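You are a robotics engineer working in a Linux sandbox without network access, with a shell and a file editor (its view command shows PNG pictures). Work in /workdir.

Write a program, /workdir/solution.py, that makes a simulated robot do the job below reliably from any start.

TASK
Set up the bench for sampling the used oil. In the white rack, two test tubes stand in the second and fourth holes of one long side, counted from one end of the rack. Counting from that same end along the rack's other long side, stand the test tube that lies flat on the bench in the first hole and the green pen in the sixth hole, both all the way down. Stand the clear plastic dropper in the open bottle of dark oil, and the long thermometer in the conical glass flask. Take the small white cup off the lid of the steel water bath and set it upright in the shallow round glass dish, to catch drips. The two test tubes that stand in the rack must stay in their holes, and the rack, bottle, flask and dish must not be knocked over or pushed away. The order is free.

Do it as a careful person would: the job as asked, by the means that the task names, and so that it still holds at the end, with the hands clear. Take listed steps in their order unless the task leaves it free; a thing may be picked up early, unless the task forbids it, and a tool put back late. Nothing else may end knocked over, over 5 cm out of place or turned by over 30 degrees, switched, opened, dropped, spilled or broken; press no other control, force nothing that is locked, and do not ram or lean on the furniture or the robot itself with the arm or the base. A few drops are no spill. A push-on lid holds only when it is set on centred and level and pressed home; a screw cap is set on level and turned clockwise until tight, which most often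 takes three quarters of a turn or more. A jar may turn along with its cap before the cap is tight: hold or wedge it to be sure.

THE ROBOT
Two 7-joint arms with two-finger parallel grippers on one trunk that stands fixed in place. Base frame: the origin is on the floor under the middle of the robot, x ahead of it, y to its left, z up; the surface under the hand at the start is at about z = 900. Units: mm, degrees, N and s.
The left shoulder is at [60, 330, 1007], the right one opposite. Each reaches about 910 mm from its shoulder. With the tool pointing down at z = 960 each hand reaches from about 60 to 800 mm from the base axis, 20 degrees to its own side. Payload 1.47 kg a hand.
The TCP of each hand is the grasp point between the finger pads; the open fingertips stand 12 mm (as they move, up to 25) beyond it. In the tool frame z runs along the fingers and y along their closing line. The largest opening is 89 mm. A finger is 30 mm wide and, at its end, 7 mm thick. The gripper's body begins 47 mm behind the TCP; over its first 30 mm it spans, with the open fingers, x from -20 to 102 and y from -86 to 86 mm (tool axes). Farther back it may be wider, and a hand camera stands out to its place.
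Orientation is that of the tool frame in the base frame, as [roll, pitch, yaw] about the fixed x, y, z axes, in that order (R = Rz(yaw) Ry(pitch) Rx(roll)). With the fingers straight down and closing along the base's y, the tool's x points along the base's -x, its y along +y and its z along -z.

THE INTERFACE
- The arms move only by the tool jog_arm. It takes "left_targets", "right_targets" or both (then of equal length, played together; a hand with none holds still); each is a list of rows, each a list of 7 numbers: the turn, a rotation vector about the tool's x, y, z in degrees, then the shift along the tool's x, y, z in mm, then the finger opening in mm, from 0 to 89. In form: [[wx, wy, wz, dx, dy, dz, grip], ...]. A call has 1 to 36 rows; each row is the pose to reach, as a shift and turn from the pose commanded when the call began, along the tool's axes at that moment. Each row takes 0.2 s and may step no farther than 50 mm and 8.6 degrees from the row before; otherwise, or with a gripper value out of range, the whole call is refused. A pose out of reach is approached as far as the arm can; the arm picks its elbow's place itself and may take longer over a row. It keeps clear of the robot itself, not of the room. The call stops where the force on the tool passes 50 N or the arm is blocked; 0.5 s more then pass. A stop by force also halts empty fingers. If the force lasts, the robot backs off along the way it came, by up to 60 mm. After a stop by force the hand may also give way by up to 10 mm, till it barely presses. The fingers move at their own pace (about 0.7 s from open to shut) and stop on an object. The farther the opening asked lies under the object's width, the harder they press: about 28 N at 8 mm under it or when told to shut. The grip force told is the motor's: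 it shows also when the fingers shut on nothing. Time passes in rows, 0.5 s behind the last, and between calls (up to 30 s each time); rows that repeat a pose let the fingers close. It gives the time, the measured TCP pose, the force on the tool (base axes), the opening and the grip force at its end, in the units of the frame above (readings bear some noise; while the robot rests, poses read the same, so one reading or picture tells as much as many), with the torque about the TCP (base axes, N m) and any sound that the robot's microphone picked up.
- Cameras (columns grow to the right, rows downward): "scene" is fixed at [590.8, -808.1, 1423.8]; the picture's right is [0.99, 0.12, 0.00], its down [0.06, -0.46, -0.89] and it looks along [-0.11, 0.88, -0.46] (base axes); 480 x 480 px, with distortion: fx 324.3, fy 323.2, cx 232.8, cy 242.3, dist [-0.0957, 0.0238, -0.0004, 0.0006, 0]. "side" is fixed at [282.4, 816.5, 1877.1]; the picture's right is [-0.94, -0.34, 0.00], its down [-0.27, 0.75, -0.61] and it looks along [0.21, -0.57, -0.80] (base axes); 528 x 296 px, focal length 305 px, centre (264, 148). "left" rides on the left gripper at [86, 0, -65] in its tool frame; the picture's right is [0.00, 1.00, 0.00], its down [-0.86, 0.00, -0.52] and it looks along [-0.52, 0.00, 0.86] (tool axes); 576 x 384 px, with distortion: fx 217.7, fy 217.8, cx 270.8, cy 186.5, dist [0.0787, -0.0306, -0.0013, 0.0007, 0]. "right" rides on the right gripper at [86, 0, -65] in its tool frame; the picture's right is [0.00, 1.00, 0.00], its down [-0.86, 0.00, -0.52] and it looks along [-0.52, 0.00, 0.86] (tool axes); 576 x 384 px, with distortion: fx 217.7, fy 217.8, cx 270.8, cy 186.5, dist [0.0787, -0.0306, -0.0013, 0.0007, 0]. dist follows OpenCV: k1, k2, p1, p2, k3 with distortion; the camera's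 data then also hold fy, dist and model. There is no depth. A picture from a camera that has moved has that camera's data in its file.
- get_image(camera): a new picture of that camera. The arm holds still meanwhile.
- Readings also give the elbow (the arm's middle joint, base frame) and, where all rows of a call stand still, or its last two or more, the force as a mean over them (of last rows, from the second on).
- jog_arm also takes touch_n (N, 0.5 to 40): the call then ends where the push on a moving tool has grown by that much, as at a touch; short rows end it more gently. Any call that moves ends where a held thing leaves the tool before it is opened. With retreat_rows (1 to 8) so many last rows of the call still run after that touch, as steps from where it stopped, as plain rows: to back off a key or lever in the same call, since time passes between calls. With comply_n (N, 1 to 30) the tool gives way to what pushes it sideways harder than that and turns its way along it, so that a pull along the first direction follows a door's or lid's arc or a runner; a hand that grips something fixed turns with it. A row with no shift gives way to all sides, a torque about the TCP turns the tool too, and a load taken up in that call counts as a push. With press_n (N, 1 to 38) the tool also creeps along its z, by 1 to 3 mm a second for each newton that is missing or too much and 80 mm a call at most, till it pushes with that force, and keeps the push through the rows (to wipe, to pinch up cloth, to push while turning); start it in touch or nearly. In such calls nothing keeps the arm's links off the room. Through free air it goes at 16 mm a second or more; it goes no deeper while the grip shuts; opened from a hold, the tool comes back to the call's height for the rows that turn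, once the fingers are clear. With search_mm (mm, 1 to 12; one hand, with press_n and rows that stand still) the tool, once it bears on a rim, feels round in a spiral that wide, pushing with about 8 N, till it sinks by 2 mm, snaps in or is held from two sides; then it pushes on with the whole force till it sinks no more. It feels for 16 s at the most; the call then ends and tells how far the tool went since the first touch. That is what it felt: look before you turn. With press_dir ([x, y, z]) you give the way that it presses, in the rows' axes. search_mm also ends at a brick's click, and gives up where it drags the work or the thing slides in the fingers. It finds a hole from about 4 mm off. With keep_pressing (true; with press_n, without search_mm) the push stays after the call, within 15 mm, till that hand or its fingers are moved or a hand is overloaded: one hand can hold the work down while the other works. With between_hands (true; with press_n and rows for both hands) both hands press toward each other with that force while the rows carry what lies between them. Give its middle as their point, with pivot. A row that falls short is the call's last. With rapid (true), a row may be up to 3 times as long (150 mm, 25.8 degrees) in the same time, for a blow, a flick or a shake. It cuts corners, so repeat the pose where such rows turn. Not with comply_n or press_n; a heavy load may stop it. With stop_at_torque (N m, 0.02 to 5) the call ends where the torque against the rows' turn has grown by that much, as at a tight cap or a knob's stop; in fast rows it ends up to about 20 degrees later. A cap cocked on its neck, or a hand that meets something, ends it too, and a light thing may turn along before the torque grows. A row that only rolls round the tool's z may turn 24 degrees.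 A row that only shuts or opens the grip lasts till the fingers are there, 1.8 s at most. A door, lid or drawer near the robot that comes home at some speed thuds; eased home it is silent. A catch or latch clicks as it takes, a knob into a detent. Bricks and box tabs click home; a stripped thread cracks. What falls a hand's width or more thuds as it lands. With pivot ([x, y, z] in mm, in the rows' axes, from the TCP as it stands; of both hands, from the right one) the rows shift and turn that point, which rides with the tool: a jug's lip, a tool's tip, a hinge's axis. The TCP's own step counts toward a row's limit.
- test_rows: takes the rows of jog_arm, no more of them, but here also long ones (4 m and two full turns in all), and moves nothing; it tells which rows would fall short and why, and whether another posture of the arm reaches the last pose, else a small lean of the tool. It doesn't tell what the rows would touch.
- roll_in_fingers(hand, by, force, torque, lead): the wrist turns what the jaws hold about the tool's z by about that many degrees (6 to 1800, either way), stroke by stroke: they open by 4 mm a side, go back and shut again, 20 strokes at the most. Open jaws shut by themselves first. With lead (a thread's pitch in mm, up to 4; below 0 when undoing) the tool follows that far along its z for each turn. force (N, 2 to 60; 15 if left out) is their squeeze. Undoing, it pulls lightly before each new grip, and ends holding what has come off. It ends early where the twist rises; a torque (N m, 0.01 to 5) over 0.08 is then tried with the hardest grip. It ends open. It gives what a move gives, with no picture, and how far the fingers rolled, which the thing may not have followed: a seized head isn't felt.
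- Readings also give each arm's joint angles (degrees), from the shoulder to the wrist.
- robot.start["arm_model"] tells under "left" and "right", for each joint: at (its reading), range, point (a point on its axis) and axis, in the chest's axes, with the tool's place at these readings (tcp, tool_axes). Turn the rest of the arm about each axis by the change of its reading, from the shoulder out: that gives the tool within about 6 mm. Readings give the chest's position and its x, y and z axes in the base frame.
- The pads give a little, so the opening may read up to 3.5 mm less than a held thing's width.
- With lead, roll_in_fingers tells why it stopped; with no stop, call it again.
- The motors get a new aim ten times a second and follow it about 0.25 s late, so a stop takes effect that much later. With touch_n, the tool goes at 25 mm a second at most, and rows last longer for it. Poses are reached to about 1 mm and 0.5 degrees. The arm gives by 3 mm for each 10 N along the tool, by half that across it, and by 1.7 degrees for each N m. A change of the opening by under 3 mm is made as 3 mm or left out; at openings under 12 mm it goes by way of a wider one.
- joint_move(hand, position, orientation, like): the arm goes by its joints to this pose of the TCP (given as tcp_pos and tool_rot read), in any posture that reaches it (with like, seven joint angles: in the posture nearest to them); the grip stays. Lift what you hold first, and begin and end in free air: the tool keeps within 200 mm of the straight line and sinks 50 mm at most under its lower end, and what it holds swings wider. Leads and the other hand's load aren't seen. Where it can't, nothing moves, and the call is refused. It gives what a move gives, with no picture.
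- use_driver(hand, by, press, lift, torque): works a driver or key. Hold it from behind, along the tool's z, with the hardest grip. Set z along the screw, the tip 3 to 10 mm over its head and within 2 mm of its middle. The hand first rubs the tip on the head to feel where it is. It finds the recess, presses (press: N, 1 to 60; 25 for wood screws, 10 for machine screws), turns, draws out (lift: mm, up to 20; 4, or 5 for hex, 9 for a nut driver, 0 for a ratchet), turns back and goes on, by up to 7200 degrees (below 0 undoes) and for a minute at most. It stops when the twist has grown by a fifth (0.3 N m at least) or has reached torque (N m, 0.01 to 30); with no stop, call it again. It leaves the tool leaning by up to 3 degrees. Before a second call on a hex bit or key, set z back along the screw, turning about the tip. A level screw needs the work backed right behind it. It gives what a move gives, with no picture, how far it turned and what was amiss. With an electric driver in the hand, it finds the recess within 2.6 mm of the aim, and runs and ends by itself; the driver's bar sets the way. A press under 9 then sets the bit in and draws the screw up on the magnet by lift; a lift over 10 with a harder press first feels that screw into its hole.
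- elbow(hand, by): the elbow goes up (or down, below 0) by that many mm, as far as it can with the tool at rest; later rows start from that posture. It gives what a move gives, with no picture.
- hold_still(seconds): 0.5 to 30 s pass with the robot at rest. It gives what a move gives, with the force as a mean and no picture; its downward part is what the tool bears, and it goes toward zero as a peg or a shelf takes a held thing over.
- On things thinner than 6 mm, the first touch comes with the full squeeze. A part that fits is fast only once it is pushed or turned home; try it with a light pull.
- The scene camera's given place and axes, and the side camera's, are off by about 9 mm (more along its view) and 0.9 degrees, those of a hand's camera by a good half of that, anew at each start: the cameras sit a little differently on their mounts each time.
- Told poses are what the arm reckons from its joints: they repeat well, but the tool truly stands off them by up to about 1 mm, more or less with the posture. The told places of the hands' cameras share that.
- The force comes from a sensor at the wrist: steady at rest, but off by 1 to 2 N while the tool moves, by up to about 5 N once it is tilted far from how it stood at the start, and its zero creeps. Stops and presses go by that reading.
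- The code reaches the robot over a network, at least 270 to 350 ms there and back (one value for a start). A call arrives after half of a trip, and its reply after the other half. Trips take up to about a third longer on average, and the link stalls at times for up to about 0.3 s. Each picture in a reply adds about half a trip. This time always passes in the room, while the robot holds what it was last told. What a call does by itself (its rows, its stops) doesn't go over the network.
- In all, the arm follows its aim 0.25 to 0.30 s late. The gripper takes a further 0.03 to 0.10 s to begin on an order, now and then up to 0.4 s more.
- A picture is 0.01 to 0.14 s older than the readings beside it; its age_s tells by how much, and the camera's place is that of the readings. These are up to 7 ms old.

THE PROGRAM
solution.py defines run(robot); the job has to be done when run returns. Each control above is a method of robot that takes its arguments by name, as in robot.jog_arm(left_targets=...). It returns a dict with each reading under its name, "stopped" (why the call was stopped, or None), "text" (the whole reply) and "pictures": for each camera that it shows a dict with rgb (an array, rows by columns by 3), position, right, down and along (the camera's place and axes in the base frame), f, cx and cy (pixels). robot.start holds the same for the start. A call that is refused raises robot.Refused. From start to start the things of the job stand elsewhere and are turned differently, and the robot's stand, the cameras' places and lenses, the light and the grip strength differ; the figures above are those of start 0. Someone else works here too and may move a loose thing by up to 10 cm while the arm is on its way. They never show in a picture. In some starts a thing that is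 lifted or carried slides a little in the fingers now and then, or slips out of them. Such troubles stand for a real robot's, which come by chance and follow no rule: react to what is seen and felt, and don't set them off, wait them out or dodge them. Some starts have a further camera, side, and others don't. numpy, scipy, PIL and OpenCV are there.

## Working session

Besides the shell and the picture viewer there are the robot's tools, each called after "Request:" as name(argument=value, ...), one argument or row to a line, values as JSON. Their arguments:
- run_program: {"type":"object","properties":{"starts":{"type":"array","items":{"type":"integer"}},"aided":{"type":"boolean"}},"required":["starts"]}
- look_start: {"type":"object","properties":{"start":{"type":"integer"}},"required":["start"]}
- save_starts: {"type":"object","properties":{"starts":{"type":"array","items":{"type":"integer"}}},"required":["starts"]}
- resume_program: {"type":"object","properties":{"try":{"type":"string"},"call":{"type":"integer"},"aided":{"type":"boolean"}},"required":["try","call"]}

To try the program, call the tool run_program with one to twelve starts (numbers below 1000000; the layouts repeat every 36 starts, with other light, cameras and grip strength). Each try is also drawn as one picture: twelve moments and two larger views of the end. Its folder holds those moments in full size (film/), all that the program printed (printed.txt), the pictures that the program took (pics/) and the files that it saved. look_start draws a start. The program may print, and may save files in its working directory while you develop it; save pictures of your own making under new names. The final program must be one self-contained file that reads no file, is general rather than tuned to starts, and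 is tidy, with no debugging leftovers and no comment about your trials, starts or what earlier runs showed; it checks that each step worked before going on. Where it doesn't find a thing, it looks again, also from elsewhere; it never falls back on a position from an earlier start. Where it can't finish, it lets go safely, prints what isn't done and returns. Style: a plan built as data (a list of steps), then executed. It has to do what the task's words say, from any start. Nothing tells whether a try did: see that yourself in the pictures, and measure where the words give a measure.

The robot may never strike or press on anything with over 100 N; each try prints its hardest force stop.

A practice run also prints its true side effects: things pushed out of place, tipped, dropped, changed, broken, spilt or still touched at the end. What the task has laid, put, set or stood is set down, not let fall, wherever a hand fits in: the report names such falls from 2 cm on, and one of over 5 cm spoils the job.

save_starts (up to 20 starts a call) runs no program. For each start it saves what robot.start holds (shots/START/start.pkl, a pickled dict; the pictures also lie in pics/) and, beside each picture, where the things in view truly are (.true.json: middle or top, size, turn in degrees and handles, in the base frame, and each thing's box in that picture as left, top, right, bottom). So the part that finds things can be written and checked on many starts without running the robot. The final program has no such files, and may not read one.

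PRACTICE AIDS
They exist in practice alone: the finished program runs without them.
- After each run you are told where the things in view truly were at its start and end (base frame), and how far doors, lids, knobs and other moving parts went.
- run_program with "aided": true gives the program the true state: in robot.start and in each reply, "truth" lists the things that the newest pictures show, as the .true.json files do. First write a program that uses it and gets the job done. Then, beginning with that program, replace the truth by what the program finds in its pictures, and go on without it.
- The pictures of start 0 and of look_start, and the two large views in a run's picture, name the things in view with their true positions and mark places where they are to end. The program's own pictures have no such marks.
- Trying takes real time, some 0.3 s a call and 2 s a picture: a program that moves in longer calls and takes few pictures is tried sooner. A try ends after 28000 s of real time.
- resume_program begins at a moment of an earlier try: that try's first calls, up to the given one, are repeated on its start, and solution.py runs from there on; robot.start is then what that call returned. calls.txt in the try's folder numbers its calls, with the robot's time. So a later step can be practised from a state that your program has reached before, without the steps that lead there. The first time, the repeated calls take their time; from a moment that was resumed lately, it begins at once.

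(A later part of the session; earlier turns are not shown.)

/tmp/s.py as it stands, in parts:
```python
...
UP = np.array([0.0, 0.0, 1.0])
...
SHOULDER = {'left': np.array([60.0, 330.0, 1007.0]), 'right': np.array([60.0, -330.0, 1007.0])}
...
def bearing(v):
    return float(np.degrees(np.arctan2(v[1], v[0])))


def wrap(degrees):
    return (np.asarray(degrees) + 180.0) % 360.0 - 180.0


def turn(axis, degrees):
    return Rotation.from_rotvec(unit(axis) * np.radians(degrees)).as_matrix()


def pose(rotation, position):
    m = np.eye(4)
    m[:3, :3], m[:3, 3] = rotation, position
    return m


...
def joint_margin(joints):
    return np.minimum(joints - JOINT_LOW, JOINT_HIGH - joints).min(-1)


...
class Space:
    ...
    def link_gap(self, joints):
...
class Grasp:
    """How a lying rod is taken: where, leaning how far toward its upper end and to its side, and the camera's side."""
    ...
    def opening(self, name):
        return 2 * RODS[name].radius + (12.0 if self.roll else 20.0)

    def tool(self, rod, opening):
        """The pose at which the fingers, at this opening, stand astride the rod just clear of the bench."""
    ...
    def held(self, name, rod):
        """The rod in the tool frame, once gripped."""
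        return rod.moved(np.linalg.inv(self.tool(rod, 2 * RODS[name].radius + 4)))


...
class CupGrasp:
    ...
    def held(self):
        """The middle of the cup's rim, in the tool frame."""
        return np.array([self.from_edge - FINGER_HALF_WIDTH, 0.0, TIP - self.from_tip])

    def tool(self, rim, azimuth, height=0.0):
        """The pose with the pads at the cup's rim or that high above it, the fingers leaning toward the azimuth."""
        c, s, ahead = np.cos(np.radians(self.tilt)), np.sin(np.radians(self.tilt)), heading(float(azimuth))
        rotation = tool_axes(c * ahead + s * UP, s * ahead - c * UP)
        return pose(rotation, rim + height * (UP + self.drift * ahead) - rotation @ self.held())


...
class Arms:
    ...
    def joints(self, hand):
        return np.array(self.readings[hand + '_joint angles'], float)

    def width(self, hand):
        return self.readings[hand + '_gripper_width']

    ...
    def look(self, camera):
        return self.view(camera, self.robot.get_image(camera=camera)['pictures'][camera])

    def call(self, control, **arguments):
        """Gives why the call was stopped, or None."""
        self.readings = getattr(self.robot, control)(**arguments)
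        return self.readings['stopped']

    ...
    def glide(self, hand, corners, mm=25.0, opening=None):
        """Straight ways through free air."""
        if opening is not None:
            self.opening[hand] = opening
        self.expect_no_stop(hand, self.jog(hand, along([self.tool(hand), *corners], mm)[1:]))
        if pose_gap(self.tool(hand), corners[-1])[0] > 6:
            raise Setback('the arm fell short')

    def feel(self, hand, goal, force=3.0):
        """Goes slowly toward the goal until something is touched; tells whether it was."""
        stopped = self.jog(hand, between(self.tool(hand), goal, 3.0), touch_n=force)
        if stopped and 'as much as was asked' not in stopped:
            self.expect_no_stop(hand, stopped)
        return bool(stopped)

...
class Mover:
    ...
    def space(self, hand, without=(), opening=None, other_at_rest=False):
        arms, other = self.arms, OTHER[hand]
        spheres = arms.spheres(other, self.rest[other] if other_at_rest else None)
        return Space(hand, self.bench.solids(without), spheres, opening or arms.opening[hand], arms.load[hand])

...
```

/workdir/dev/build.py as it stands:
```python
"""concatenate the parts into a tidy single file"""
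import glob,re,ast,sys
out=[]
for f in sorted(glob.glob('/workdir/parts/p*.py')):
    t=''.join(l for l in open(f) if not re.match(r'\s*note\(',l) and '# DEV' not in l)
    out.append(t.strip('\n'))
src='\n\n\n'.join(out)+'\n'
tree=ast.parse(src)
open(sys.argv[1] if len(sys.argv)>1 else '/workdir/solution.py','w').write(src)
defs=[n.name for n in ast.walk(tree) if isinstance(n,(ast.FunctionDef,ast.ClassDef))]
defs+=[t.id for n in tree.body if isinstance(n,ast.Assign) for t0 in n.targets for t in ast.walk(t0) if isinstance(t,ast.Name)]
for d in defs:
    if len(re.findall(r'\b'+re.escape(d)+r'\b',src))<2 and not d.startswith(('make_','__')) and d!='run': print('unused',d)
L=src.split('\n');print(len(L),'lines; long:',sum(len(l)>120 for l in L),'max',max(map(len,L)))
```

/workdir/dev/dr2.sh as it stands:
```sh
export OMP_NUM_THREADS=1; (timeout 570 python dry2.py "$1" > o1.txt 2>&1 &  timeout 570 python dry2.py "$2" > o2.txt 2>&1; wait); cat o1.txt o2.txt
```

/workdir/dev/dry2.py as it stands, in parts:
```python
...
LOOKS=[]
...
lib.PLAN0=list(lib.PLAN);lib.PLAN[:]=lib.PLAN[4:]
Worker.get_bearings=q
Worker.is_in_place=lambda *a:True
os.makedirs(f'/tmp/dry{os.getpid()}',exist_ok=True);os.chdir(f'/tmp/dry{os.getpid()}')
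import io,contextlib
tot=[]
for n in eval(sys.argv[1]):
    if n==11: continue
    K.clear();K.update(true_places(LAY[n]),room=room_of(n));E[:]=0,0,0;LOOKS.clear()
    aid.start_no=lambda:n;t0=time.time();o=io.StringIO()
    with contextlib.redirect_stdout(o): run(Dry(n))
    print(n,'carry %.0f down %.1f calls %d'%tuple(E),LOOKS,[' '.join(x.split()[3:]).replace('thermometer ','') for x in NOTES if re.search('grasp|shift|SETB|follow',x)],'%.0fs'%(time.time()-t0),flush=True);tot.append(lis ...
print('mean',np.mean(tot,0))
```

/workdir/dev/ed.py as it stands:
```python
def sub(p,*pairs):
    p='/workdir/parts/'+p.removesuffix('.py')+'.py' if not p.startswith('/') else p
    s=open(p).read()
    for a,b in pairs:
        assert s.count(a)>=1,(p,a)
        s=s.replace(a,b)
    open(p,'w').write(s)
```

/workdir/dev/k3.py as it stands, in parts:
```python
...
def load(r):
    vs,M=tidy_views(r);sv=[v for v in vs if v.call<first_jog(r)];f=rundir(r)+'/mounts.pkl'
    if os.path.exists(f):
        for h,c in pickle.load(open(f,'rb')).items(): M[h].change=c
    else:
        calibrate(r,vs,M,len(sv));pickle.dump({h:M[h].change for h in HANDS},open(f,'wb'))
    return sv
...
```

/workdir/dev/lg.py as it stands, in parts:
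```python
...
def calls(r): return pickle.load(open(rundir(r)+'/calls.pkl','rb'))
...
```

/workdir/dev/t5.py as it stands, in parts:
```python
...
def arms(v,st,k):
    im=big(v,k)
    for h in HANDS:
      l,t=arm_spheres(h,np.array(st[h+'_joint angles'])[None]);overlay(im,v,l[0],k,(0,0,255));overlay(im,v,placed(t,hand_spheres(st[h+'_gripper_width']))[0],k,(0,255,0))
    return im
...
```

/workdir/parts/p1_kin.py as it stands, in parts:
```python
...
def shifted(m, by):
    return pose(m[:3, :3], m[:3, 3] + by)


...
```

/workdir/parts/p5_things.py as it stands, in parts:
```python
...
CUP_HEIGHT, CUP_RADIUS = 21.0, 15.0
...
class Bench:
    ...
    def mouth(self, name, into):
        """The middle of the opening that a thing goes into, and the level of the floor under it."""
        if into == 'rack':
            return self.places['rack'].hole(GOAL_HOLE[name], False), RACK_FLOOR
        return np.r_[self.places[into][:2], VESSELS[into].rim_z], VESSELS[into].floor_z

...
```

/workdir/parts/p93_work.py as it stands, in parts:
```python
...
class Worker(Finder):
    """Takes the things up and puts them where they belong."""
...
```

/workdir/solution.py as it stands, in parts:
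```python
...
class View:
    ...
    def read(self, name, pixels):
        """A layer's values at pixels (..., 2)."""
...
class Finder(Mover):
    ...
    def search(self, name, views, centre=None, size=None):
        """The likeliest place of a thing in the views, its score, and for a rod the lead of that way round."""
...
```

```bash
cd /workdir/dev; cp -r ../parts bak/ctx13_start; python - <<'EOF'
from ed import sub
sub('p6_ways',("TIP_ROOM = 0.8","TIP_ROOM = 0.2"),
('''def view_pose(mount, target, distance, azimuth, lean, aside=0.0):''','''def view_pose(mount, target, distance, azimuth, lean, aside=0.0, dip=-6.0):'''),
('''The target shows a little above the picture's middle, and so many degrees to the side of it."""''','''The target shows so many degrees to the side of the picture's middle, and below it."""'''),
("@ turn([1, 0, 0], -6.0) @","@ turn([1, 0, 0], dip) @"),
('''def view_ways(bench, mount, hand, target, distance, opening=89.0, load=None, unlike=(), without=(), least_lean=0):''',
'''def view_ways(bench, mount, hand, target, distance, opening, load, unlike, without, least_lean, dip):'''),
("straight + off, lean, aside)","straight + off, lean, aside, dip)"))
sub('p92_find',('''        return view_ways(self.bench, arms.mounts[hand], hand, target, distance, arms.opening[hand], arms.load[hand],
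                         unlike, without, least_lean)''','''        hanging = name == 'flask' and arms.load[hand] is not None  # the thermometer is carried upright, and high enough
        distance, dip = (max(distance, 300.0), 24.0) if hanging else (distance, -6.0)
        return view_ways(self.bench, arms.mounts[hand], hand, target, distance, arms.opening[hand], arms.load[hand],
                         unlike, without, least_lean, dip)'''))
sub('p93_work',("if landed[2, 3] - tool[2, 3] < 2.5:","if landed[2, 3] - tool[2, 3] < 3.0:"))
EOF
grep -n "view_ways" ../parts/*; bash dr2.sh "range(0,9)" "range(18,26)" | cut -c1-130
```

```text
../parts/p6_ways.py:224:def view_ways(bench, mount, hand, target, distance, opening, load, unlike, without, least_lean, dip):
../parts/p92_find.py:35:        return view_ways(self.bench, arms.mounts[hand], hand, target, distance, arms.opening[hand], arms.load[hand],
0 carry 22 down 4.8 calls 16 ['d300 lean30 fing3 px[181, 294] see2'] ['grasp 16.4 right g195 p12'] 7s
1 carry 19 down 4.7 calls 12 ['d300 lean30 fing3 px[181, 294] see2'] ['grasp 13.1 right g195 p0'] 7s
2 carry 20 down 4.9 calls 12 ['d300 lean30 fing3 px[361, 294] see2'] ['grasp 13.6 right g195 p0'] 7s
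3 carry 22 down 4.7 calls 13 ['d300 lean30 fing3 px[361, 294] see2'] ['grasp 17.1 right g195 p12'] 6s
4 carry 23 down 4.7 calls 14 ['d300 lean30 fing3 px[181, 294] see2'] ['grasp 18.8 right g195 p12'] 11s
5 carry 21 down 4.0 calls 15 ['d300 lean30 fing3 px[181, 294] see2'] ['grasp 15.1 right g195 p12'] 7s
6 carry 20 down 5.2 calls 14 ['d300 lean30 fing3 px[361, 294] see1'] ['grasp 13.3 right g195 p0'] 4s
7 carry 19 down 6.3 calls 13 ['d300 lean30 fing3 px[361, 294] see1'] ['grasp 14.1 right g195 p0'] 3s
8 carry 21 down 5.4 calls 14 ['d300 lean30 fing3 px[181, 294] see3'] ['grasp 12.9 right g195 p0'] 4s
mean [20.81  4.97 13.67]
18 carry 21 down 4.8 calls 15 ['d300 lean30 fing3 px[181, 294] see2'] ['grasp 17.6 right g195 p12'] 10s
19 carry 22 down 4.4 calls 14 ['d300 lean30 fing3 px[361, 294] see2'] ['grasp 17.7 right g195 p12'] 6s
20 carry 19 down 5.1 calls 13 ['d300 lean30 fing3 px[361, 294] see2'] ['grasp 19.5 right g195 p12'] 17s
21 carry 22 down 5.3 calls 14 ['d300 lean30 fing3 px[181, 294] see2'] ['grasp 21.4 right g195 p12'] 21s
22 carry 22 down 3.4 calls 15 ['d300 lean30 fing3 px[361, 294] see2'] ['grasp 27.6 right g195 p24'] 21s
23 carry 21 down 4.1 calls 13 ['d300 lean30 fing3 px[181, 294] see1'] ['grasp 27.4 right g220 p12'] 22s
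24 carry 22 down 4.9 calls 15 ['d300 lean30 fing3 px[361, 294] see2'] ['grasp 20.1 right g195 p12'] 10s
25 carry 26 down 9.2 calls 19 ['d300 lean30 fing3 px[361, 294] see2'] ['grasp 18.8 right g195 p0'] 9s
mean [21.8   5.16 14.75]
```

```bash
cd /workdir; cp dev/bak/ctx13_start/p92_find.py parts/; cp dev/bak/ctx13_start/p6_ways.py parts/; sed -i 's/^TIP_ROOM = 0.8/TIP_ROOM = 0.2/' parts/p6_ways.py; ls runs/033_start564; cat dev/k13.py; cat dev/k15.py; grep -n hold_still runs/033_start564/calls.txt; tail -5 runs/033_start564/calls.txt | cut -c1-400
```

```text
calls.txt
film
film.png
pics
printed.txt
solution.py
import glob,os,re
n=0;tot=0
for d in sorted(glob.glob('/workdir/runs/0[2-3]*_start*')):
    r=int(os.path.basename(d)[:3])
    if not os.path.exists(d+'/calls.txt'): continue
    src=open(d+'/solution.py').read()
    if len(src)<5000 and 'PLAN' in src or 'DROP' in src: continue
    L=[l.split() for l in open(d+'/calls.txt') if l[0].isdigit()]
    if len(L)<200: continue
    tot+=1;ev=[]
    for i,l in enumerate(L):
        if l[3]=='hold_still':
            # back to the grip: four jog_arm in a row after a get_image
            j=i-1
            while j>5 and not(L[j-4][3]=='get_image' and all(L[j-k][3]=='jog_arm' for k in range(4)) and L[j-5][3]=='jog_arm' and L[j-6][3]=='get_image'): j-=1
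            ev.append('%s t%.0f +%.0fs [%s]'%(l[0],float(l[1]),float(L[i-1][1])-float(L[j-1][1]),''.join({'jog_arm':'j','joint_move':'m','get_image':'I'}.get(x[3],'?') for x in L[j:i])))
    if ev: n+=1;print(os.path.basename(d),len(L),' | '.join(ev))
print(n,tot)
import glob,os,sys,cv2,numpy as np,json
from PIL import Image
def pics(d):
    c=[(int(l.split()[0]),float(l.split()[1])) for l in open(d+'/calls.txt') if 'get_image' in l]
    fs=[f for f in sorted(glob.glob(d+'/pics/*.png')) if not os.path.basename(f).startswith('000')]
    return list(zip(c,fs))
for d in sorted(glob.glob('/workdir/runs/'+sys.argv[1])):
    out=[]
    for (c,t),f in pics(d)[-45:]:
        a=np.array(Image.open(f).convert('RGB')).astype(float)
        y=np.clip((np.minimum(a[...,0],a[...,1]*1.25)-a[...,2])/(a[...,0]+20)-.2,0,.25)[:230,240:315]
        n,lab,st,ce=cv2.connectedComponentsWithStats((y>.12).astype(np.uint8))
        if n<2: continue
        k=1+st[1:,4].argmax()
        if st[k,4]<200 or not 16<st[k,2]<50: continue
        m=cv2.dilate((lab==k).astype(np.uint8),np.ones((5,5)))*y
        Y,X=np.mgrid[:230,240:315]
        r=np.clip((a[...,0]-(a[...,1]+a[...,2])/2)/(a[...,0]+20)-.15,0,1)[280:380,262:292]
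        Y2,X2=np.mgrid[280:380,262:292]
        out.append('%d t%.0f band %.1f,%.1f s%.1f tip %.1f'%(c,t,(m*X).sum()/m.sum(),(m*Y).sum()/m.sum(),np.sqrt(m.sum()*4),(r*Y2).sum()/(r.sum()+1e-9)))
    print(os.path.basename(d),' | '.join(out))
162:162 319.6 s hold_still
341:341 634.1 s hold_still
499 944.4 s get_image
500 956.8 s joint_move
501 958.3 s joint_move
502 960.2 s joint_move
503 962.5 s joint_move
```

```bash
cd /workdir/dev; cat > k17.py <<'EOF'
import glob,pickle,os,numpy as np,re
for d in sorted(glob.glob('/workdir/runs/*/calls.pkl')):
    d=os.path.dirname(d)
    if not os.path.exists(d+'/notes.txt') or 'DROP' in open(d+'/solution.py').read(): continue
    N=open(d+'/notes.txt').read().split('\n')
    C=pickle.load(open(d+'/calls.pkl','rb'))
    for i,l in enumerate(N):
        if ' grip thermometer' in l:
            c=int(l.split()[0]);hand=[k for k in C[c-1][1] if k.endswith('targets')][0].split('_')[0]
            end=next((x for x in N[i+1:] if re.search('STOP|left to go|SETBACK|grasp',x)),None)
            if end is None: continue
            e=int(end.split()[0])
            if 'left the' in end:
                print(os.path.basename(d),' '.join(l.split()[5:]),[' '.join(x.split()[5:]) for x in N[:i] if 'grasp therm' in x][-1],' '.join('%s%.1f'%(x[0][1] if x[0]!='joint_move' else 'm',x[2].get(hand+'_gripper_width',0)) for x in C[c-1:e] if x[0]!='get_image'))
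EOF
python k17.py
```

```text
Traceback (most recent call last):
  File "/workdir/dev/k17.py", line 9, in <module>
    c=int(l.split()[0]);hand=[k for k in C[c-1][1] if k.endswith('targets')][0].split('_')[0]
                             ~~~~~~~~~~~~~~~~~~~~~~~~~~~~~~~~~~~~~~~~~~~~~~~^^^
IndexError: list index out of range
```

```bash
cd /workdir/dev; sed -i "s/hand=\[k for k in C\[c-1\]\[1\] if k.endswith('targets')\]\[0\]/hand=[k for x in C[c-3:c] for k in x[1] if k.endswith('targets')][-1]/" k17.py; python k17.py
```

```text
016_start432 -1.4 10.8 15.7 right g195 p12 o10.8 o0.0
016_start450 -1.1 10.8 17.8 right g195 p12 o10.8 o10.8 m10.8 m10.8 m10.8 m0.0
018_start450 -0.97 10.8 17.8 right g195 p12 o10.8 o10.8 m10.8 m10.8 m10.8 m10.8 m10.8 m10.8 m0.0
018_start463 -1.1 10.9 17.1 right g195 p12 o10.9 o0.0
018_start467 -0.27 11.2 30.2 right g220 p12 o11.2 o0.0
019_start467 -0.10 10.8 31.5 right g255 p0 o10.8 o0.0
021_start472 -1.3 10.9 18.4 right g195 p12 o10.9 o10.9 m10.9 m10.9 m10.9 m10.9 m0.0
026_start608 -0.81 10.8 40.4 right g255 p24 o10.8 o0.0
```

```bash
cd /workdir/dev; cat > k18.py <<'EOF'
import glob,pickle,os,numpy as np,re,collections
R=collections.defaultdict(list)
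for d in sorted(glob.glob('/workdir/runs/*/notes.txt')):
    d=os.path.dirname(d)
    if 'DROP' in open(d+'/solution.py').read(): continue
    N=open(d+'/notes.txt').read().split('\n')
    for i,l in enumerate(N):
        m=re.search(' grip (thermometer|pen|dropper|test tube) (\S+) (\S+)',l)
        if m:
            end=next((x for x in N[i+1:] if re.search('STOP|left to go|SETBACK|grasp',x)),None)
            if end is None: continue
            g=[x for x in N[:i] if re.search('(grasp|shift) '+m[1],x)][-1]
            if 'shift' in g: continue
            p=re.search(r' p(-?\d+)',g)
            if not p: continue
            R[m[1],int(p[1])].append(('left the' in end,int(end.split()[0])-int(l.split()[0])>2,float(m[2]),float(m[3])))
for k in sorted(R):
    a=np.array(R[k],float);print(k,len(a),'drops',int(a[:,0].sum()),'late',int((a[:,0]*a[:,1]).sum()),'landed %.2f+-%.2f'%(a[:,2].mean(),a[:,2].std()),'w %.1f'%a[:,3].mean())
EOF
python k18.py; python k13.py; ls ../runs/033_start564/pics | tail -30; cat ../runs/033_start564/pics/040_right.json 2>/dev/null | head -c 600
```

```text
('dropper', -10) 4 drops 0 late 0 landed -1.13+-0.41 w 12.8
('dropper', 0) 34 drops 2 late 1 landed -1.29+-0.36 w 12.8
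('dropper', 12) 2 drops 0 late 0 landed -0.79+-0.52 w 12.8
('dropper', 25) 9 drops 0 late 0 landed -1.25+-0.35 w 12.8
('dropper', 45) 1 drops 0 late 0 landed -1.80+-0.00 w 12.5
('pen', 0) 38 drops 2 late 0 landed -1.21+-0.54 w 11.9
('pen', 12) 8 drops 1 late 1 landed -1.42+-0.25 w 12.1
('pen', 25) 6 drops 1 late 0 landed -1.36+-0.67 w 11.3
('pen', 45) 2 drops 0 late 0 landed -1.30+-0.10 w 12.1
('test tube', 0) 39 drops 0 late 0 landed -1.62+-0.56 w 16.0
('test tube', 15) 8 drops 0 late 0 landed -1.59+-0.29 w 16.0
('test tube', 30) 2 drops 0 late 0 landed -1.50+-0.10 w 16.0
('thermometer', 0) 22 drops 1 late 0 landed -1.17+-0.43 w 10.8
('thermometer', 12) 25 drops 6 late 3 landed -1.27+-0.42 w 10.8
('thermometer', 24) 8 drops 1 late 0 landed -1.21+-0.39 w 10.9
021_start472 347 150 t290 +6s [jmm] | 299 t564 +12s [jmmmmm]
021_start474 329 152 t285 +2s [j]
021_start478 297 172 t311 +6s [jm]
022_start484 310 148 t293 +2s [j]
022_start486 343 292 t566 +2s [j]
023_start501 372 194 t366 +2s [j] | 320 t596 +21s [jmmmmmImmmIj]
023_start505 325 166 t348 +2s [j]
025_start608 347 233 t462 +1s [j] | 297 t583 +21s [jmmmmmmmImmm]
026_start608 366 318 t620 +2s [j]
027_start520 394 266 t522 +20s [jmmmmmImmmI]
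027_start522 345 169 t320 +3s [j]
027_start525 364 317 t585 +7s [jmm]
027_start526 381 194 t375 +2s [j]
029_start540 426 189 t373 +58s [jmmmmmImmmmIjjjjjjjjjjjjjjjjjjjjjj]
030_start542 362 186 t398 +2s [j]
030_start543 329 254 t530 +13s [jmmmmm]
030_start544 338 158 t294 +2s [j]
030_start554 307 253 t486 +2s [j]
033_start561 366 191 t390 +6s [jmm]
033_start563 443 260 t513 +2s [j] | 294 t592 +28s [jmmmmmImmmIjj]
033_start564 503 162 t320 +2s [j] | 341 t634 +26s [jmmmmmmmmmImmmIj]
034_start564 377 162 t320 +2s [j] | 326 t610 +2s [j] | 328 t612 +4s [j?I] | 330 t614 +6s [j?I?I] | 332 t616 +8s [j?I?I?I] | 334 t618 +10s [j?I?I?I?I] | 336 t619 +12s [j?I?I?I?I?I] | 338 t621 +13s [j?I?I?I?I?I?I] | 340 t623 +15s [j?I?I?I?I?I?I?I] | 342 t625 +17s [j?I?I?I?I?I?I?I?I] | 344 t627 +19s [j?I?I?I?I?I?I?I?I?I] | 346 t629 +21s [j?I?I?I?I?I?I?I?I?I?I] | 348 t630 +23s [j?I?I?I?I?I?I?I?I?I?I?I] | 350 t632 +24s [j?I?I?I?I?I?I?I?I?I?I?I?I] | 352 t634 +26s [j?I?I?I?I?I?I?I?I?I?I?I?I?I] | 354 t636 +28s [j?I?I?I?I?I?I?I?I?I?I?I?I?I?I] | 356 t638 +30s [j?I?I?I?I?I?I?I?I?I?I?I?I?I?I?I] | 358 t640 +32s [j?I?I?I?I?I?I?I?I?I?I?I?I?I?I?I?I] | 360 t641 +34s [j?I?I?I?I?I?I?I?I?I?I?I?I?I?I?I?I?I] | 362 t643 +36s [j?I?I?I?I?I?I?I?I?I?I?I?I?I?I?I?I?I?I] | 364 t645 +37s [j?I?I?I?I?I?I?I?I?I?I?I?I?I?I?I?I?I?I?I] | 366 t647 +39s [j?I?I?I?I?I?I?I?I?I?I?I?I?I?I?I?I?I?I?I?I] | 368 t649 +41s [j?I?I?I?I?I?I?I?I?I?I?I?I?I?I?I?I?I?I?I?I?I] | 370 t651 +43s [j?I?I?I?I?I?I?I?I?I?I?I?I?I?I?I?I?I?I?I?I?I?I] | 372 t652 +45s [j?I?I?I?I?I?I?I?I?I?I?I?I?I?I?I?I?I?I?I?I?I?I?I] | 374 t654 +47s [j?I?I?I?I?I?I?I?I?I?I?I?I?I?I?I?I?I?I?I?I?I?I?I?I] | 376 t656 +48s [j?I?I?I?I?I?I?I?I?I?I?I?I?I?I?I?I?I?I?I?I?I?I?I?I?I]
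035_start564 373 162 t320 +2s [j]
036_start564 451 162 t320 +2s [j] | 326 t610 +2s [j]
24 101
485_left.json
485_left.png
490_left.json
490_left.png
494_left.json
494_left.png
499_left.json
499_left.png
502_left.json
502_left.png
514_right.json
514_right.png
519_right.json
519_right.png
522_right.json
522_right.png
524_right.json
524_right.png
527_right.json
527_right.png
531_right.json
531_right.png
535_right.json
535_right.png
540_right.json
540_right.png
545_right.json
545_right.png
551_right.json
551_right.png/workdir/dev/k18.py:8: SyntaxWarning: invalid escape sequence '\S'
  m=re.search(' grip (thermometer|pen|dropper|test tube) (\S+) (\S+)',l)
```

```bash
cd /workdir/dev; cat > k19.py <<'EOF'
import glob,os,re,json,numpy as np,collections
R=collections.defaultdict(list)
for d in sorted(glob.glob('/workdir/runs/0[2-3]*_start*')):
    r=int(os.path.basename(d)[:3])
    if not os.path.exists(d+'/calls.txt') or r>33: continue
    src=open(d+'/solution.py').read()
    if len(src)<5000 and 'PLAN' in src or 'DROP' in src: continue
    L=[l.split() for l in open(d+'/calls.txt') if l[0].isdigit()]
    if len(L)<200: continue
    s=''.join({'jog_arm':'j','joint_move':'m','get_image':'I'}.get(x[3],'?') for x in L)
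    fs=[f for f in sorted(glob.glob(d+'/pics/*.json')) if not os.path.basename(f).startswith('000') and 'true' not in f]
    if len(fs)!=s.count('I'): print('skip',d,len(fs),s.count('I'));continue
    seen_cup=False;out=[]
    for m in re.finditer('IjIjjjj',s):
        c=json.load(open(fs[s[:m.start()+2].count('I')]))
        z=-.52*np.array(c['down'])+.86*np.array(c['along']);p=np.degrees(np.arccos(-z[2]/np.linalg.norm(z)))
        if c['position'][2]>1200: seen_cup=True;out=[];continue
        if seen_cup:
            rest=s[m.end():];k=re.search(r'\?|IjIjjjj',rest)
            out.append((int(round(p/12)*12),'ok' if not k or k[0]!='?' else 'early' if k.start()<1 else 'late'))
    for o in out: R[o].append(os.path.basename(d))
for k in sorted(R): print(k,len(R[k]),R[k] if k[1]!='ok' else '')
EOF
python k19.py
```

```text
(0, 'ok') 31 
(12, 'early') 2 ['022_start486', '033_start563']
(12, 'late') 5 ['021_start472', '023_start501', '027_start525', '033_start563', '033_start564']
(12, 'ok') 41 
(24, 'early') 1 ['030_start554']
(24, 'late') 2 ['025_start608', '027_start520']
(24, 'ok') 15 
```

```bash
cd /workdir/dev; python - <<'EOF'
from ed import sub
sub('/workdir/dev/dry2.py',("Worker.get_bearings=q\n","""Worker.get_bearings=q
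_go=Worker.go
def go(s,hand,ways,**k):
    w=_go(s,hand,ways,**k)
    if s.hold and isinstance(w[2],tuple):
        sp=s.space(hand);LOOKS[:]=['lean %d off %d room %.0f margin %.0f'%(w[2][1],wrap(w[2][0]-bearing(s.bench.places['flask']-SHOULDER[hand])),sp.link_gap(s.arms.joints(hand))[0],joint_margin(s.arms.joints(hand)))]
    return w
Worker.go=go
_let=Worker.let_go
def let(s,*a):
    h=s.hold.hand;sp=s.space(h);LOOKS.append('end room %.0f margin %.0f'%(sp.link_gap(s.arms.joints(h))[0],joint_margin(s.arms.joints(h))));return _let(s,*a)
Worker.let_go=let
"""))
EOF
bash dr2.sh "range(0,18)" "range(18,36)" > /tmp/base.txt; cut -c1-170 /tmp/base.txt
```

```text
0 carry 18 down 4.9 calls 12 ['lean 0 off -6 room 142 margin 28', 'end room 66 margin 38'] ['grasp 16.4 right g195 p12'] 7s
1 carry 19 down 5.3 calls 12 ['lean 0 off -36 room 86 margin 45', 'end room 86 margin 30'] ['grasp 13.1 right g195 p0'] 7s
2 carry 21 down 7.0 calls 15 ['lean 0 off -42 room 143 margin 52', 'end room 131 margin 37'] ['grasp 13.6 right g195 p0'] 8s
3 carry 19 down 4.4 calls 12 ['lean 0 off -12 room 143 margin 51', 'end room 71 margin 44'] ['grasp 17.1 right g195 p12'] 6s
4 carry 18 down 5.3 calls 12 ['lean 0 off 0 room 143 margin 59', 'end room 64 margin 32'] ['grasp 18.8 right g195 p12'] 16s
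5 carry 21 down 6.5 calls 16 ['lean 0 off 12 room 143 margin 68', 'end room 81 margin 56'] ['grasp 15.1 right g195 p12'] 8s
6 carry 20 down 5.8 calls 13 ['lean 0 off -60 room 143 margin 56', 'end room 69 margin 54'] ['grasp 13.3 right g195 p0'] 4s
7 carry 18 down 5.1 calls 11 ['lean 0 off -42 room 143 margin 52', 'end room 76 margin 49'] ['grasp 14.1 right g195 p0'] 4s
8 carry 21 down 7.2 calls 14 ['lean 0 off -18 room 143 margin 49', 'end room 79 margin 27'] ['grasp 12.9 right g195 p0'] 6s
9 carry 21 down 5.6 calls 14 ['lean 0 off 18 room 143 margin 68', 'end room 52 margin 58'] ['grasp 17.7 right g195 p12'] 12s
10 carry 19 down 5.1 calls 12 ['lean 10 off -24 room 142 margin 27', 'end room 60 margin 37'] ['grasp 21.5 right g195 p12'] 22s
12 carry 18 down 4.7 calls 12 ['lean 0 off -18 room 143 margin 40', 'end room 60 margin 46'] ['grasp 19.4 right g195 p12'] 10s
13 carry 18 down 5.3 calls 12 ['lean 0 off -18 room 143 margin 55', 'end room 131 margin 27'] ['grasp 14.6 right g195 p0'] 6s
14 carry 20 down 4.4 calls 14 ['lean 10 off 0 room 142 margin 31', 'end room 59 margin 38'] ['grasp 21.3 right g195 p24'] 17s
15 carry 22 down 8.4 calls 14 ['lean 0 off 24 room 82 margin 55', 'end room 82 margin 32'] ['grasp 32.9 left g175 p0'] 10s
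16 carry 22 down 7.8 calls 14 ['lean 0 off -12 room 82 margin 62', 'end room 82 margin 35'] ['grasp 23.4 left g175 p0'] 11s
17 carry 20 down 5.7 calls 13 ['lean 0 off 0 room 142 margin 32', 'end room 66 margin 39'] ['grasp 17.5 right g195 p12'] 11s
mean [19.6   5.8  13.06]
18 carry 18 down 5.1 calls 12 ['lean 0 off 0 room 143 margin 45', 'end room 88 margin 34'] ['grasp 17.6 right g195 p12'] 9s
19 carry 21 down 5.4 calls 14 ['lean 0 off 12 room 143 margin 70', 'end room 59 margin 36'] ['grasp 17.7 right g195 p12'] 6s
20 carry 18 down 5.4 calls 12 ['lean 0 off -30 room 130 margin 57', 'end room 56 margin 56'] ['grasp 19.5 right g195 p12'] 17s
21 carry 19 down 6.2 calls 12 ['lean 0 off -6 room 142 margin 30', 'end room 53 margin 38'] ['grasp 21.4 right g195 p12'] 20s
22 carry 21 down 4.9 calls 14 ['lean 10 off 0 room 142 margin 28', 'end room 57 margin 38'] ['grasp 27.6 right g195 p24'] 22s
23 carry 19 down 5.1 calls 12 ['lean 10 off -18 room 142 margin 28', 'end room 59 margin 33'] ['grasp 27.4 right g220 p12'] 25s
24 carry 19 down 5.4 calls 13 ['lean 0 off -6 room 143 margin 40', 'end room 58 margin 45'] ['grasp 20.1 right g195 p12'] 10s
25 carry 22 down 5.6 calls 16 ['lean 0 off 18 room 143 margin 55', 'end room 53 margin 25'] ['grasp 18.8 right g195 p0'] 8s
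26 carry 23 down 9.1 calls 16 ['lean 0 off -6 room 82 margin 50', 'end room 81 margin 42'] ['grasp inf None None', 'shift 66.8 right g48 p-18 cf', 'grasp 41.1 right g195 
27 carry 18 down 4.7 calls 12 ['lean 0 off -12 room 143 margin 60', 'end room 107 margin 34'] ['grasp 17.3 right g195 p12'] 9s
28 carry 20 down 5.8 calls 13 ['lean 0 off -6 room 142 margin 17', 'end room 63 margin 31'] ['grasp 29.0 right g195 p12'] 31s
29 carry 21 down 6.2 calls 15 ['lean 0 off 6 room 141 margin 22', 'end room 70 margin 36'] ['grasp 22.1 right g195 p12'] 18s
30 carry 16 down 4.4 calls 10 ['lean 0 off -24 room 143 margin 50', 'end room 74 margin 39'] ['grasp 12.8 right g195 p0'] 4s
31 carry 21 down 4.1 calls 14 ['lean 0 off 0 room 143 margin 41', 'end room 69 margin 62'] ['grasp 17.7 right g195 p24'] 9s
32 carry 21 down 5.9 calls 13 ['lean 0 off -18 room 117 margin 55', 'end room 72 margin 39'] ['grasp 40.3 right g255 p24'] 17s
33 carry 18 down 4.1 calls 12 ['lean 0 off -18 room 142 margin 18', 'end room 59 margin 41'] ['grasp 23.0 right g195 p12'] 17s
34 carry 22 down 6.7 calls 16 ['lean 0 off -12 room 133 margin 32', 'end room 78 margin 27'] ['grasp 16.9 right g175 p0'] 6s
35 carry 22 down 7.3 calls 16 ['lean 0 off 12 room 142 margin 28', 'end room 55 margin 36'] ['grasp 28.2 right g195 p0'] 12s
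mean [20.03  5.63 13.44]
```

```bash
cd /workdir/dev; python - <<'EOF'
from ed import sub
sub('p6_ways',('''    grasps = [(2.0 * k + abs(pitch) / 4 + (pitch < 0) * 3, Grasp(grip, pitch, pitch > 35))''',
'''    per_degree = 1.0 if name == 'thermometer' else 0.25  # the pads' corners alone hold so long a rod badly
    grasps = [(2.0 * k + per_degree * abs(pitch) + (pitch < 0) * 3, Grasp(grip, pitch, pitch > 35))'''),
('''    above, down = (pose(rotation, mouth + axis * (z - mouth[2]) / axis[2] - rotation @ held.foot)''',
'''    neck = mouth - 15 * UP
    above, down = (pose(rotation, neck + axis * (z - neck[2]) / axis[2] - rotation @ held.foot)'''))
EOF
bash dr2.sh "range(0,18)" "range(18,36)" | cut -c1-190
```

```text
0 carry 19 down 6.2 calls 13 ['lean 0 off -12 room 142 margin 20', 'end room 52 margin 49'] ['grasp 21.3 right g255 p0'] 13s
1 carry 19 down 5.3 calls 12 ['lean 0 off -36 room 86 margin 45', 'end room 86 margin 30'] ['grasp 13.1 right g195 p0'] 7s
2 carry 21 down 7.0 calls 15 ['lean 0 off -42 room 143 margin 52', 'end room 131 margin 37'] ['grasp 13.6 right g195 p0'] 7s
3 carry 22 down 7.4 calls 16 ['lean 0 off -18 room 143 margin 51', 'end room 62 margin 36'] ['grasp 21.7 right g195 p0'] 7s
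4 carry 23 down 8.0 calls 16 ['lean 0 off 24 room 143 margin 52', 'end room 89 margin 63'] ['grasp 22.0 right g255 p0 cf'] 12s
5 carry 19 down 5.9 calls 13 ['lean 0 off 12 room 143 margin 54', 'end room 77 margin 24'] ['grasp 15.6 right g195 p0'] 6s
6 carry 20 down 5.8 calls 13 ['lean 0 off -60 room 143 margin 56', 'end room 69 margin 54'] ['grasp 13.3 right g195 p0'] 4s
7 carry 18 down 5.1 calls 11 ['lean 0 off -42 room 143 margin 52', 'end room 76 margin 49'] ['grasp 14.1 right g195 p0'] 4s
8 carry 21 down 7.2 calls 14 ['lean 0 off -18 room 143 margin 49', 'end room 79 margin 27'] ['grasp 12.9 right g195 p0'] 6s
9 carry 19 down 6.4 calls 11 ['lean 0 off -18 room 143 margin 60', 'end room 64 margin 34'] ['grasp 16.1 right g255 p0'] 11s
10 carry 24 down 7.3 calls 16 ['lean 10 off -24 room 142 margin 31', 'end room 57 margin 38'] ['grasp 22.4 right g195 p0'] 12s
12 carry 21 down 6.7 calls 15 ['lean 0 off -12 room 143 margin 35', 'end room 67 margin 32'] ['grasp 21.3 right g255 p0'] 9s
13 carry 18 down 5.3 calls 12 ['lean 0 off -18 room 143 margin 55', 'end room 131 margin 27'] ['grasp 14.6 right g195 p0'] 6s
14 carry 20 down 4.5 calls 14 ['lean 10 off 0 room 142 margin 29', 'end room 67 margin 39'] ['grasp 35.0 right g255 p12'] 18s
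15 carry 22 down 8.4 calls 14 ['lean 0 off 24 room 82 margin 55', 'end room 82 margin 32'] ['grasp 32.9 left g175 p0'] 10s
16 carry 22 down 7.8 calls 14 ['lean 0 off -12 room 82 margin 62', 'end room 82 margin 35'] ['grasp 23.4 left g175 p0'] 7s
17 carry 20 down 7.6 calls 14 ['lean 0 off -6 room 108 margin 22', 'end room 77 margin 24'] ['grasp 21.3 right g255 p0'] 13s
mean [20.5   6.59 13.71]
18 carry 22 down 7.0 calls 14 ['lean 0 off -12 room 143 margin 37', 'end room 78 margin 29'] ['grasp 22.1 right g255 p0 cf'] 11s
19 carry 18 down 4.6 calls 11 ['lean 0 off -42 room 143 margin 54', 'end room 74 margin 59'] ['grasp 18.6 right g255 p0'] 7s
20 carry 19 down 6.7 calls 12 ['lean 0 off 0 room 103 margin 15', 'end room 65 margin 38'] ['grasp 20.2 left g195 p0'] 12s
21 carry 21 down 6.6 calls 13 ['lean 0 off -12 room 142 margin 23', 'end room 58 margin 51'] ['grasp 23.7 right g255 p0'] 12s
22 carry 20 down 6.0 calls 13 ['lean 10 off -6 room 142 margin 16', 'end room 57 margin 8'] ['grasp 37.6 right g255 p0'] 19s
23 carry 19 down 5.5 calls 12 ['lean 10 off -18 room 142 margin 25', 'end room 45 margin 34'] ['grasp 33.2 right g255 p0'] 20s
24 carry 19 down 6.1 calls 13 ['lean 0 off -12 room 142 margin 32', 'end room 82 margin 34'] ['grasp 24.6 right g255 p0'] 10s
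25 carry 22 down 5.6 calls 16 ['lean 0 off 18 room 143 margin 55', 'end room 53 margin 25'] ['grasp 18.8 right g195 p0'] 7s
26 carry 24 down 11.8 calls 17 ['lean 0 off -18 room 82 margin 53', 'end room 69 margin 34'] ['grasp inf None None', 'shift 67.8 right g90 p-18 cf', 'grasp 41.5 right g255 p0'] 62s
27 carry 19 down 6.3 calls 11 ['lean 0 off -42 room 143 margin 69', 'end room 141 margin 52'] ['grasp 17.8 right g220 p0'] 7s
28 carry 19 down 4.8 calls 12 ['lean 10 off -36 room 142 margin 17', 'end room 66 margin 35'] ['grasp 36.1 right g255 p0'] 29s
29 carry 21 down 6.2 calls 15 ['lean 0 off 6 room 141 margin 22', 'end room 70 margin 36'] ['grasp 31.1 right g195 p12'] 19s
30 carry 16 down 4.4 calls 10 ['lean 0 off -24 room 143 margin 50', 'end room 74 margin 39'] ['grasp 12.8 right g195 p0'] 4s
31 carry 19 down 5.6 calls 12 ['lean 0 off -18 room 143 margin 39', 'end room 79 margin 35'] ['grasp 18.8 right g255 p0'] 9s
32 carry 19 down 5.9 calls 12 ['lean 0 off -6 room 112 margin 54', 'end room 109 margin 42'] ['grasp 52.4 right g255 p12', 'shift 64.2 right g21 p-18 cf'] 68s
33 carry 20 down 6.9 calls 13 ['lean 0 off -18 room 142 margin 20', 'end room 42 margin 27'] ['grasp 28.0 right g220 p0'] 12s
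34 carry 22 down 6.7 calls 16 ['lean 0 off -12 room 133 margin 32', 'end room 78 margin 27'] ['grasp 16.9 right g175 p0'] 5s
35 carry 22 down 7.3 calls 16 ['lean 0 off 12 room 142 margin 28', 'end room 55 margin 36'] ['grasp 28.2 right g195 p0'] 8s
mean [20.03  6.34 13.22]
```

```bash
cd /workdir; for d in runs/*/; do [ -f $d/notes.txt ] && grep -qE "grasp thermometer.*g(255|220)" $d/notes.txt && echo "$d $(grep -E 'grasp thermometer|left to go therm|STOP|in place therm' $d/notes.txt | tail -5 | cut -d' ' -f4- | sed 's/thermometer //' | cut -c1-50 | tr '\n' '|')"; done; cat runs/033_start564/../033_start563/printed.txt; python - <<'EOF'
import pickle
L=pickle.load(open('/workdir/dev/layouts.pkl','rb'))
print([t for t in L[0] if 'therm' in t['name']])
EOF
```

```text
runs/011_start300/ grasp 21.4 right g255 p0|left to go 0.00 2.6|in place 0.55|
runs/012_start392/ grasp 40.6 right g255 p24|left to go 0.00 -2.9|in place 0.41|
runs/016_start455/ grasp 27.2 right g220 p12|left to go 0.00 5.7|in place 0.58|
runs/018_start467/ grasp 30.2 right g220 p12|STOP stopped in row 4 (right hand): the held thing|grasp 30.3 right g220 p12|left to go 0.00 2.0|in place 0.63|
runs/019_start432/ grasp 21.6 right g255 p0|left to go 0.00 2.1|in place 0.73|
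runs/019_start450/ STOP stopped in row 7 (right hand): the held thing|grasp 23.3 right g255 p0|left to go 0.00 0.50|in place 0.85|
runs/019_start463/ STOP stopped in row 8 (right hand): the held thing|grasp 19.8 right g255 p0|left to go 0.00 1.3|in place 0.79|
runs/019_start467/ STOP stopped in row 7 (right hand): the held thing|grasp 31.3 right g255 p0|left to go 0.00 143.6|left to go 9.0 2.6|in place 0.79|
runs/026_start608/ grasp 40.4 right g255 p24|STOP stopped in row 6 (right hand): the held thing|grasp 34.2 right g195 p24|left to go 0.00 -0.09|in place 0.79|
Not done: the thermometer in the flask (the thermometer is not to be seen).
[{'name': 'lab thermometer', 'centre': [463.0, -59.0, 905.0], 'size': [300.0, 11.0, 11.0], 'yaw': -84.0, 'tilt': 0, 'foot_top_z': [900.0, 911.0], 'box': [135, 166, 258, 182]}]
```

```bash
cd /workdir/dev; python - <<'EOF'
from ed import sub
sub('p5_things',("(195, 175, 220, 255), (0, 12, -10, 24), 100.0)","(195, 175, 220, 255), (0, 6, 12, -10, 24), 100.0)"))
sub('p6_ways',('''    per_degree = 1.0 if name == 'thermometer' else 0.25  # the pads' corners alone hold so long a rod badly
    grasps = [(2.0 * k + per_degree * abs(pitch) + (pitch < 0) * 3, Grasp(grip, pitch, pitch > 35))
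              for k, grip in enumerate(kind.grips) for pitch in kind.pitches]
    if name == 'thermometer':
        grasps += [(6.0 + k, Grasp(grip, 0, True)) for k, grip in enumerate(kind.grips[2:])]
''','''    per_mm, per_degree = 1 / 6, 0.9 if name == 'thermometer' else 0.25  # the pads' corners hold a long rod badly
    grasps = [(per_mm * abs(grip - kind.grips[0]) + per_degree * abs(pitch) + (pitch < 0) * 3,
               Grasp(grip, pitch, pitch > 35)) for grip in kind.grips for pitch in kind.pitches]
    if name == 'thermometer':
        grasps += [(cost + 2, Grasp(grasp.grip, 0, True)) for cost, grasp in grasps if not grasp.pitch and cost > 4]
'''),("abs(off) / 25 + lean / 2 +","abs(off) / 25 + lean / 4 +"))
EOF
bash dr2.sh "range(0,18)" "range(18,36)" | cut -c1-190
```

```text
0 carry 22 down 7.0 calls 14 ['lean 0 off -12 room 142 margin 24', 'end room 67 margin 38'] ['grasp 20.7 right g220 p6'] 14s
1 carry 19 down 5.3 calls 12 ['lean 0 off -36 room 86 margin 45', 'end room 86 margin 30'] ['grasp 13.1 right g195 p0'] 7s
2 carry 21 down 7.0 calls 15 ['lean 0 off -42 room 143 margin 52', 'end room 131 margin 37'] ['grasp 13.6 right g195 p0'] 7s
3 carry 22 down 7.4 calls 16 ['lean 0 off -18 room 143 margin 51', 'end room 62 margin 36'] ['grasp 21.7 right g195 p0'] 6s
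4 carry 23 down 8.2 calls 16 ['lean 0 off 24 room 143 margin 55', 'end room 72 margin 55'] ['grasp 23.6 right g220 p0 cf'] 13s
5 carry 19 down 5.9 calls 13 ['lean 0 off 12 room 143 margin 54', 'end room 77 margin 24'] ['grasp 15.6 right g195 p0'] 7s
6 carry 20 down 5.8 calls 13 ['lean 0 off -60 room 143 margin 56', 'end room 69 margin 54'] ['grasp 13.3 right g195 p0'] 4s
7 carry 18 down 5.1 calls 11 ['lean 0 off -42 room 143 margin 52', 'end room 76 margin 49'] ['grasp 14.1 right g195 p0'] 3s
8 carry 21 down 7.2 calls 14 ['lean 0 off -18 room 143 margin 49', 'end room 79 margin 27'] ['grasp 12.9 right g195 p0'] 6s
9 carry 19 down 6.4 calls 11 ['lean 0 off -18 room 143 margin 60', 'end room 64 margin 34'] ['grasp 20.1 right g255 p0'] 18s
10 carry 24 down 7.3 calls 16 ['lean 10 off -24 room 142 margin 31', 'end room 57 margin 38'] ['grasp 19.9 right g195 p0'] 11s
12 carry 19 down 5.4 calls 13 ['lean 0 off -24 room 143 margin 36', 'end room 60 margin 50'] ['grasp 24.7 right g220 p6'] 12s
13 carry 18 down 5.3 calls 12 ['lean 0 off -18 room 143 margin 55', 'end room 131 margin 27'] ['grasp 14.6 right g195 p0'] 5s
14 carry 20 down 4.5 calls 14 ['lean 10 off 0 room 142 margin 29', 'end room 67 margin 39'] ['grasp 35.3 right g255 p12'] 23s
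15 carry 22 down 8.4 calls 14 ['lean 0 off 24 room 82 margin 55', 'end room 82 margin 32'] ['grasp 34.3 left g175 p0'] 11s
16 carry 18 down 5.3 calls 12 ['lean 0 off 12 room 82 margin 60', 'end room 82 margin 30'] ['grasp 23.5 left g195 p0'] 8s
17 carry 19 down 5.9 calls 12 ['lean 0 off -6 room 142 margin 28', 'end room 63 margin 35'] ['grasp 25.1 right g220 p6'] 19s
mean [20.27  6.32 13.41]
18 carry 23 down 8.1 calls 15 ['lean 0 off 0 room 143 margin 41', 'end room 65 margin 28'] ['grasp 24.8 right g220 p6'] 16s
19 carry 18 down 4.6 calls 11 ['lean 0 off -42 room 143 margin 54', 'end room 74 margin 59'] ['grasp 22.6 right g255 p0'] 10s
20 carry 19 down 6.7 calls 12 ['lean 0 off 0 room 103 margin 15', 'end room 65 margin 38'] ['grasp 20.2 left g195 p0'] 10s
21 carry 20 down 6.5 calls 13 ['lean 0 off -18 room 142 margin 23', 'end room 55 margin 42'] ['grasp 25.7 right g220 p6'] 19s
22 carry 21 down 6.1 calls 14 ['lean 10 off 0 room 88 margin 32', 'end room 45 margin 27'] ['grasp 36.0 right g220 p0'] 24s
23 carry 19 down 5.1 calls 12 ['lean 10 off -18 room 142 margin 29', 'end room 60 margin 33'] ['grasp 32.4 right g220 p12'] 23s
24 carry 18 down 5.6 calls 12 ['lean 0 off -18 room 143 margin 37', 'end room 53 margin 26'] ['grasp 26.1 right g220 p0'] 11s
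25 carry 22 down 5.6 calls 16 ['lean 0 off 18 room 143 margin 55', 'end room 53 margin 25'] ['grasp 18.8 right g195 p0'] 8s
26 carry 24 down 11.8 calls 17 ['lean 0 off -18 room 82 margin 53', 'end room 69 margin 34'] ['grasp inf None None', 'shift 71.8 right g90 p-18 cf', 'grasp 45.5 right g255 p0'] 84s
27 carry 19 down 6.3 calls 11 ['lean 0 off -42 room 143 margin 69', 'end room 141 margin 52'] ['grasp 17.9 right g220 p0'] 8s
28 carry 20 down 5.9 calls 15 ['lean 10 off -36 room 142 margin 24', 'end room 43 margin 35'] ['grasp 36.6 right g220 p0'] 37s
29 carry 21 down 6.2 calls 15 ['lean 0 off 6 room 141 margin 22', 'end room 70 margin 36'] ['grasp 29.9 right g195 p12'] 23s
30 carry 16 down 4.4 calls 10 ['lean 0 off -24 room 143 margin 50', 'end room 74 margin 39'] ['grasp 12.8 right g195 p0'] 4s
31 carry 19 down 5.6 calls 12 ['lean 0 off -18 room 143 margin 39', 'end room 79 margin 35'] ['grasp 22.8 right g255 p0'] 13s
32 carry 19 down 5.9 calls 12 ['lean 0 off -6 room 112 margin 54', 'end room 109 margin 42'] ['grasp 55.2 right g255 p12', 'shift 64.9 right g21 p-18 cf'] 87s
33 carry 19 down 5.7 calls 13 ['lean 0 off -18 room 142 margin 25', 'end room 43 margin 47'] ['grasp 26.2 right g195 p6'] 15s
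34 carry 22 down 6.7 calls 16 ['lean 0 off -12 room 128 margin 29', 'end room 86 margin 30'] ['grasp 17.8 right g195 p0'] 6s
35 carry 22 down 7.3 calls 16 ['lean 0 off 12 room 142 margin 28', 'end room 55 margin 36'] ['grasp 28.2 right g195 p0'] 10s
mean [20.02  6.34 13.44]
```

```bash
cd /workdir/dev; python - <<'EOF'
from ed import sub
sub('p93_work',('''    def check_hold(self):
        if self.arms.width(self.hold.hand) < (3.0 if self.hold.rod else 2 * CUP_RADIUS - 4.5):
''','''    def has_slipped_out(self):
        return self.arms.width(self.hold.hand) < (3.0 if self.hold.rod else 2 * CUP_RADIUS - 4.5)

    def check_hold(self):
        if self.has_slipped_out():
'''),
('''            arms.glide(hand, [near])
            arms.look(hand)  # DEV
            arms.feel(hand, shifted(down, np.clip(fall, -20.0, 0.0) * axis))
            self.check_hold()
''','''            try:
                arms.glide(hand, [near])
                arms.look(hand)  # DEV
                arms.feel(hand, shifted(down, np.clip(fall, -20.0, 0.0) * axis))
            except Dropped:  # it may have fallen in; the look after the step tells
                arms.call('hold_still', seconds=1.0)
'''),
('''            if left < 18:
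''','''            if left < 18 or self.has_slipped_out():
'''),
('''                back = shifted(back, max(left, 0.0) * axis)
                return arms.glide(hand, [back, shifted(back, 60 * UP)], 15.0)
''','''                back = shifted(back, max(left, 0.0) * axis)
                return arms.glide(hand, [back, shifted(back, np.clip(78 - left, 1, 60) * UP)], 15.0)
'''))
EOF
cat stub.txt; cat stub_drop.txt; python build.py /tmp/v7.py; python unused.py; sed -n '/^def standing_likeness/,/^def /p' ../parts/p83_rods.py; grep -n "def along" -A14 ../parts/p1_kin.py; cat nt.sh
```

```text
import sys
sys.path.insert(0,'/workdir/dev')
from aid import run
import sys
sys.path.insert(0,'/workdir/dev')
import aid
from aid import run
aid.DROP.update({n:int(aid.RNG.choice([1,1,2,3,4,5])) for n in ('test tube','pen','dropper','cup','thermometer')})
2481 lines; long: 0 max 120
undefined set()
attrs never read set()
def standing_likeness(view, name, into, mouth, floor):
    """How much the view shows the rod standing in this mouth, whichever way it leans."""
    play = {'rack': (4.0, 5.0), 'bottle': (9.0, 24.0), 'flask': (10.0, 34.0)}[into]  # at the mouth and at the floor
    ways = np.concatenate([share * circle(count)[0] for share, count in ((0, 1), (0.35, 10), (0.7, 20), (1.0, 32))])
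    shifts = np.array([[x, y, 0] for x in (-2.5, 0, 2.5) for y in (-2.5, 0, 2.5)])
    feet = (np.r_[mouth[:2], floor] - play[1] * ways + shifts[:, None]).reshape(-1, 3)
    axes = np.tile(unit(sum(play) * ways + (mouth[2] - floor) * UP), (len(shifts), 1))
    score, cover = likeness(view, LOOKS[name], feet, axes, lambda points: points[..., 2] < mouth[2] + 2)
    return float((score / (cover + 0.1)).max())
146:def along(corners, mm=25.0, degrees=6.0):
147-    """Poses on the straight ways from corner to corner, the first one included."""
148-    return [corners[0]] + [p for a, b in zip(corners, corners[1:]) for p in between(a, b, mm, degrees)]
# notes of a run, compact
cut -d' ' -f2,4- /workdir/runs/$(printf %03d ${1%.*})_start${1#*.}/notes.txt | grep -E "${2:-.}" | sed 's/test tube/tube/; s/thermometer/ther/; s/dropper/drop/; s/left to go/LEFT/' | tr '\n' '|'; echo
```

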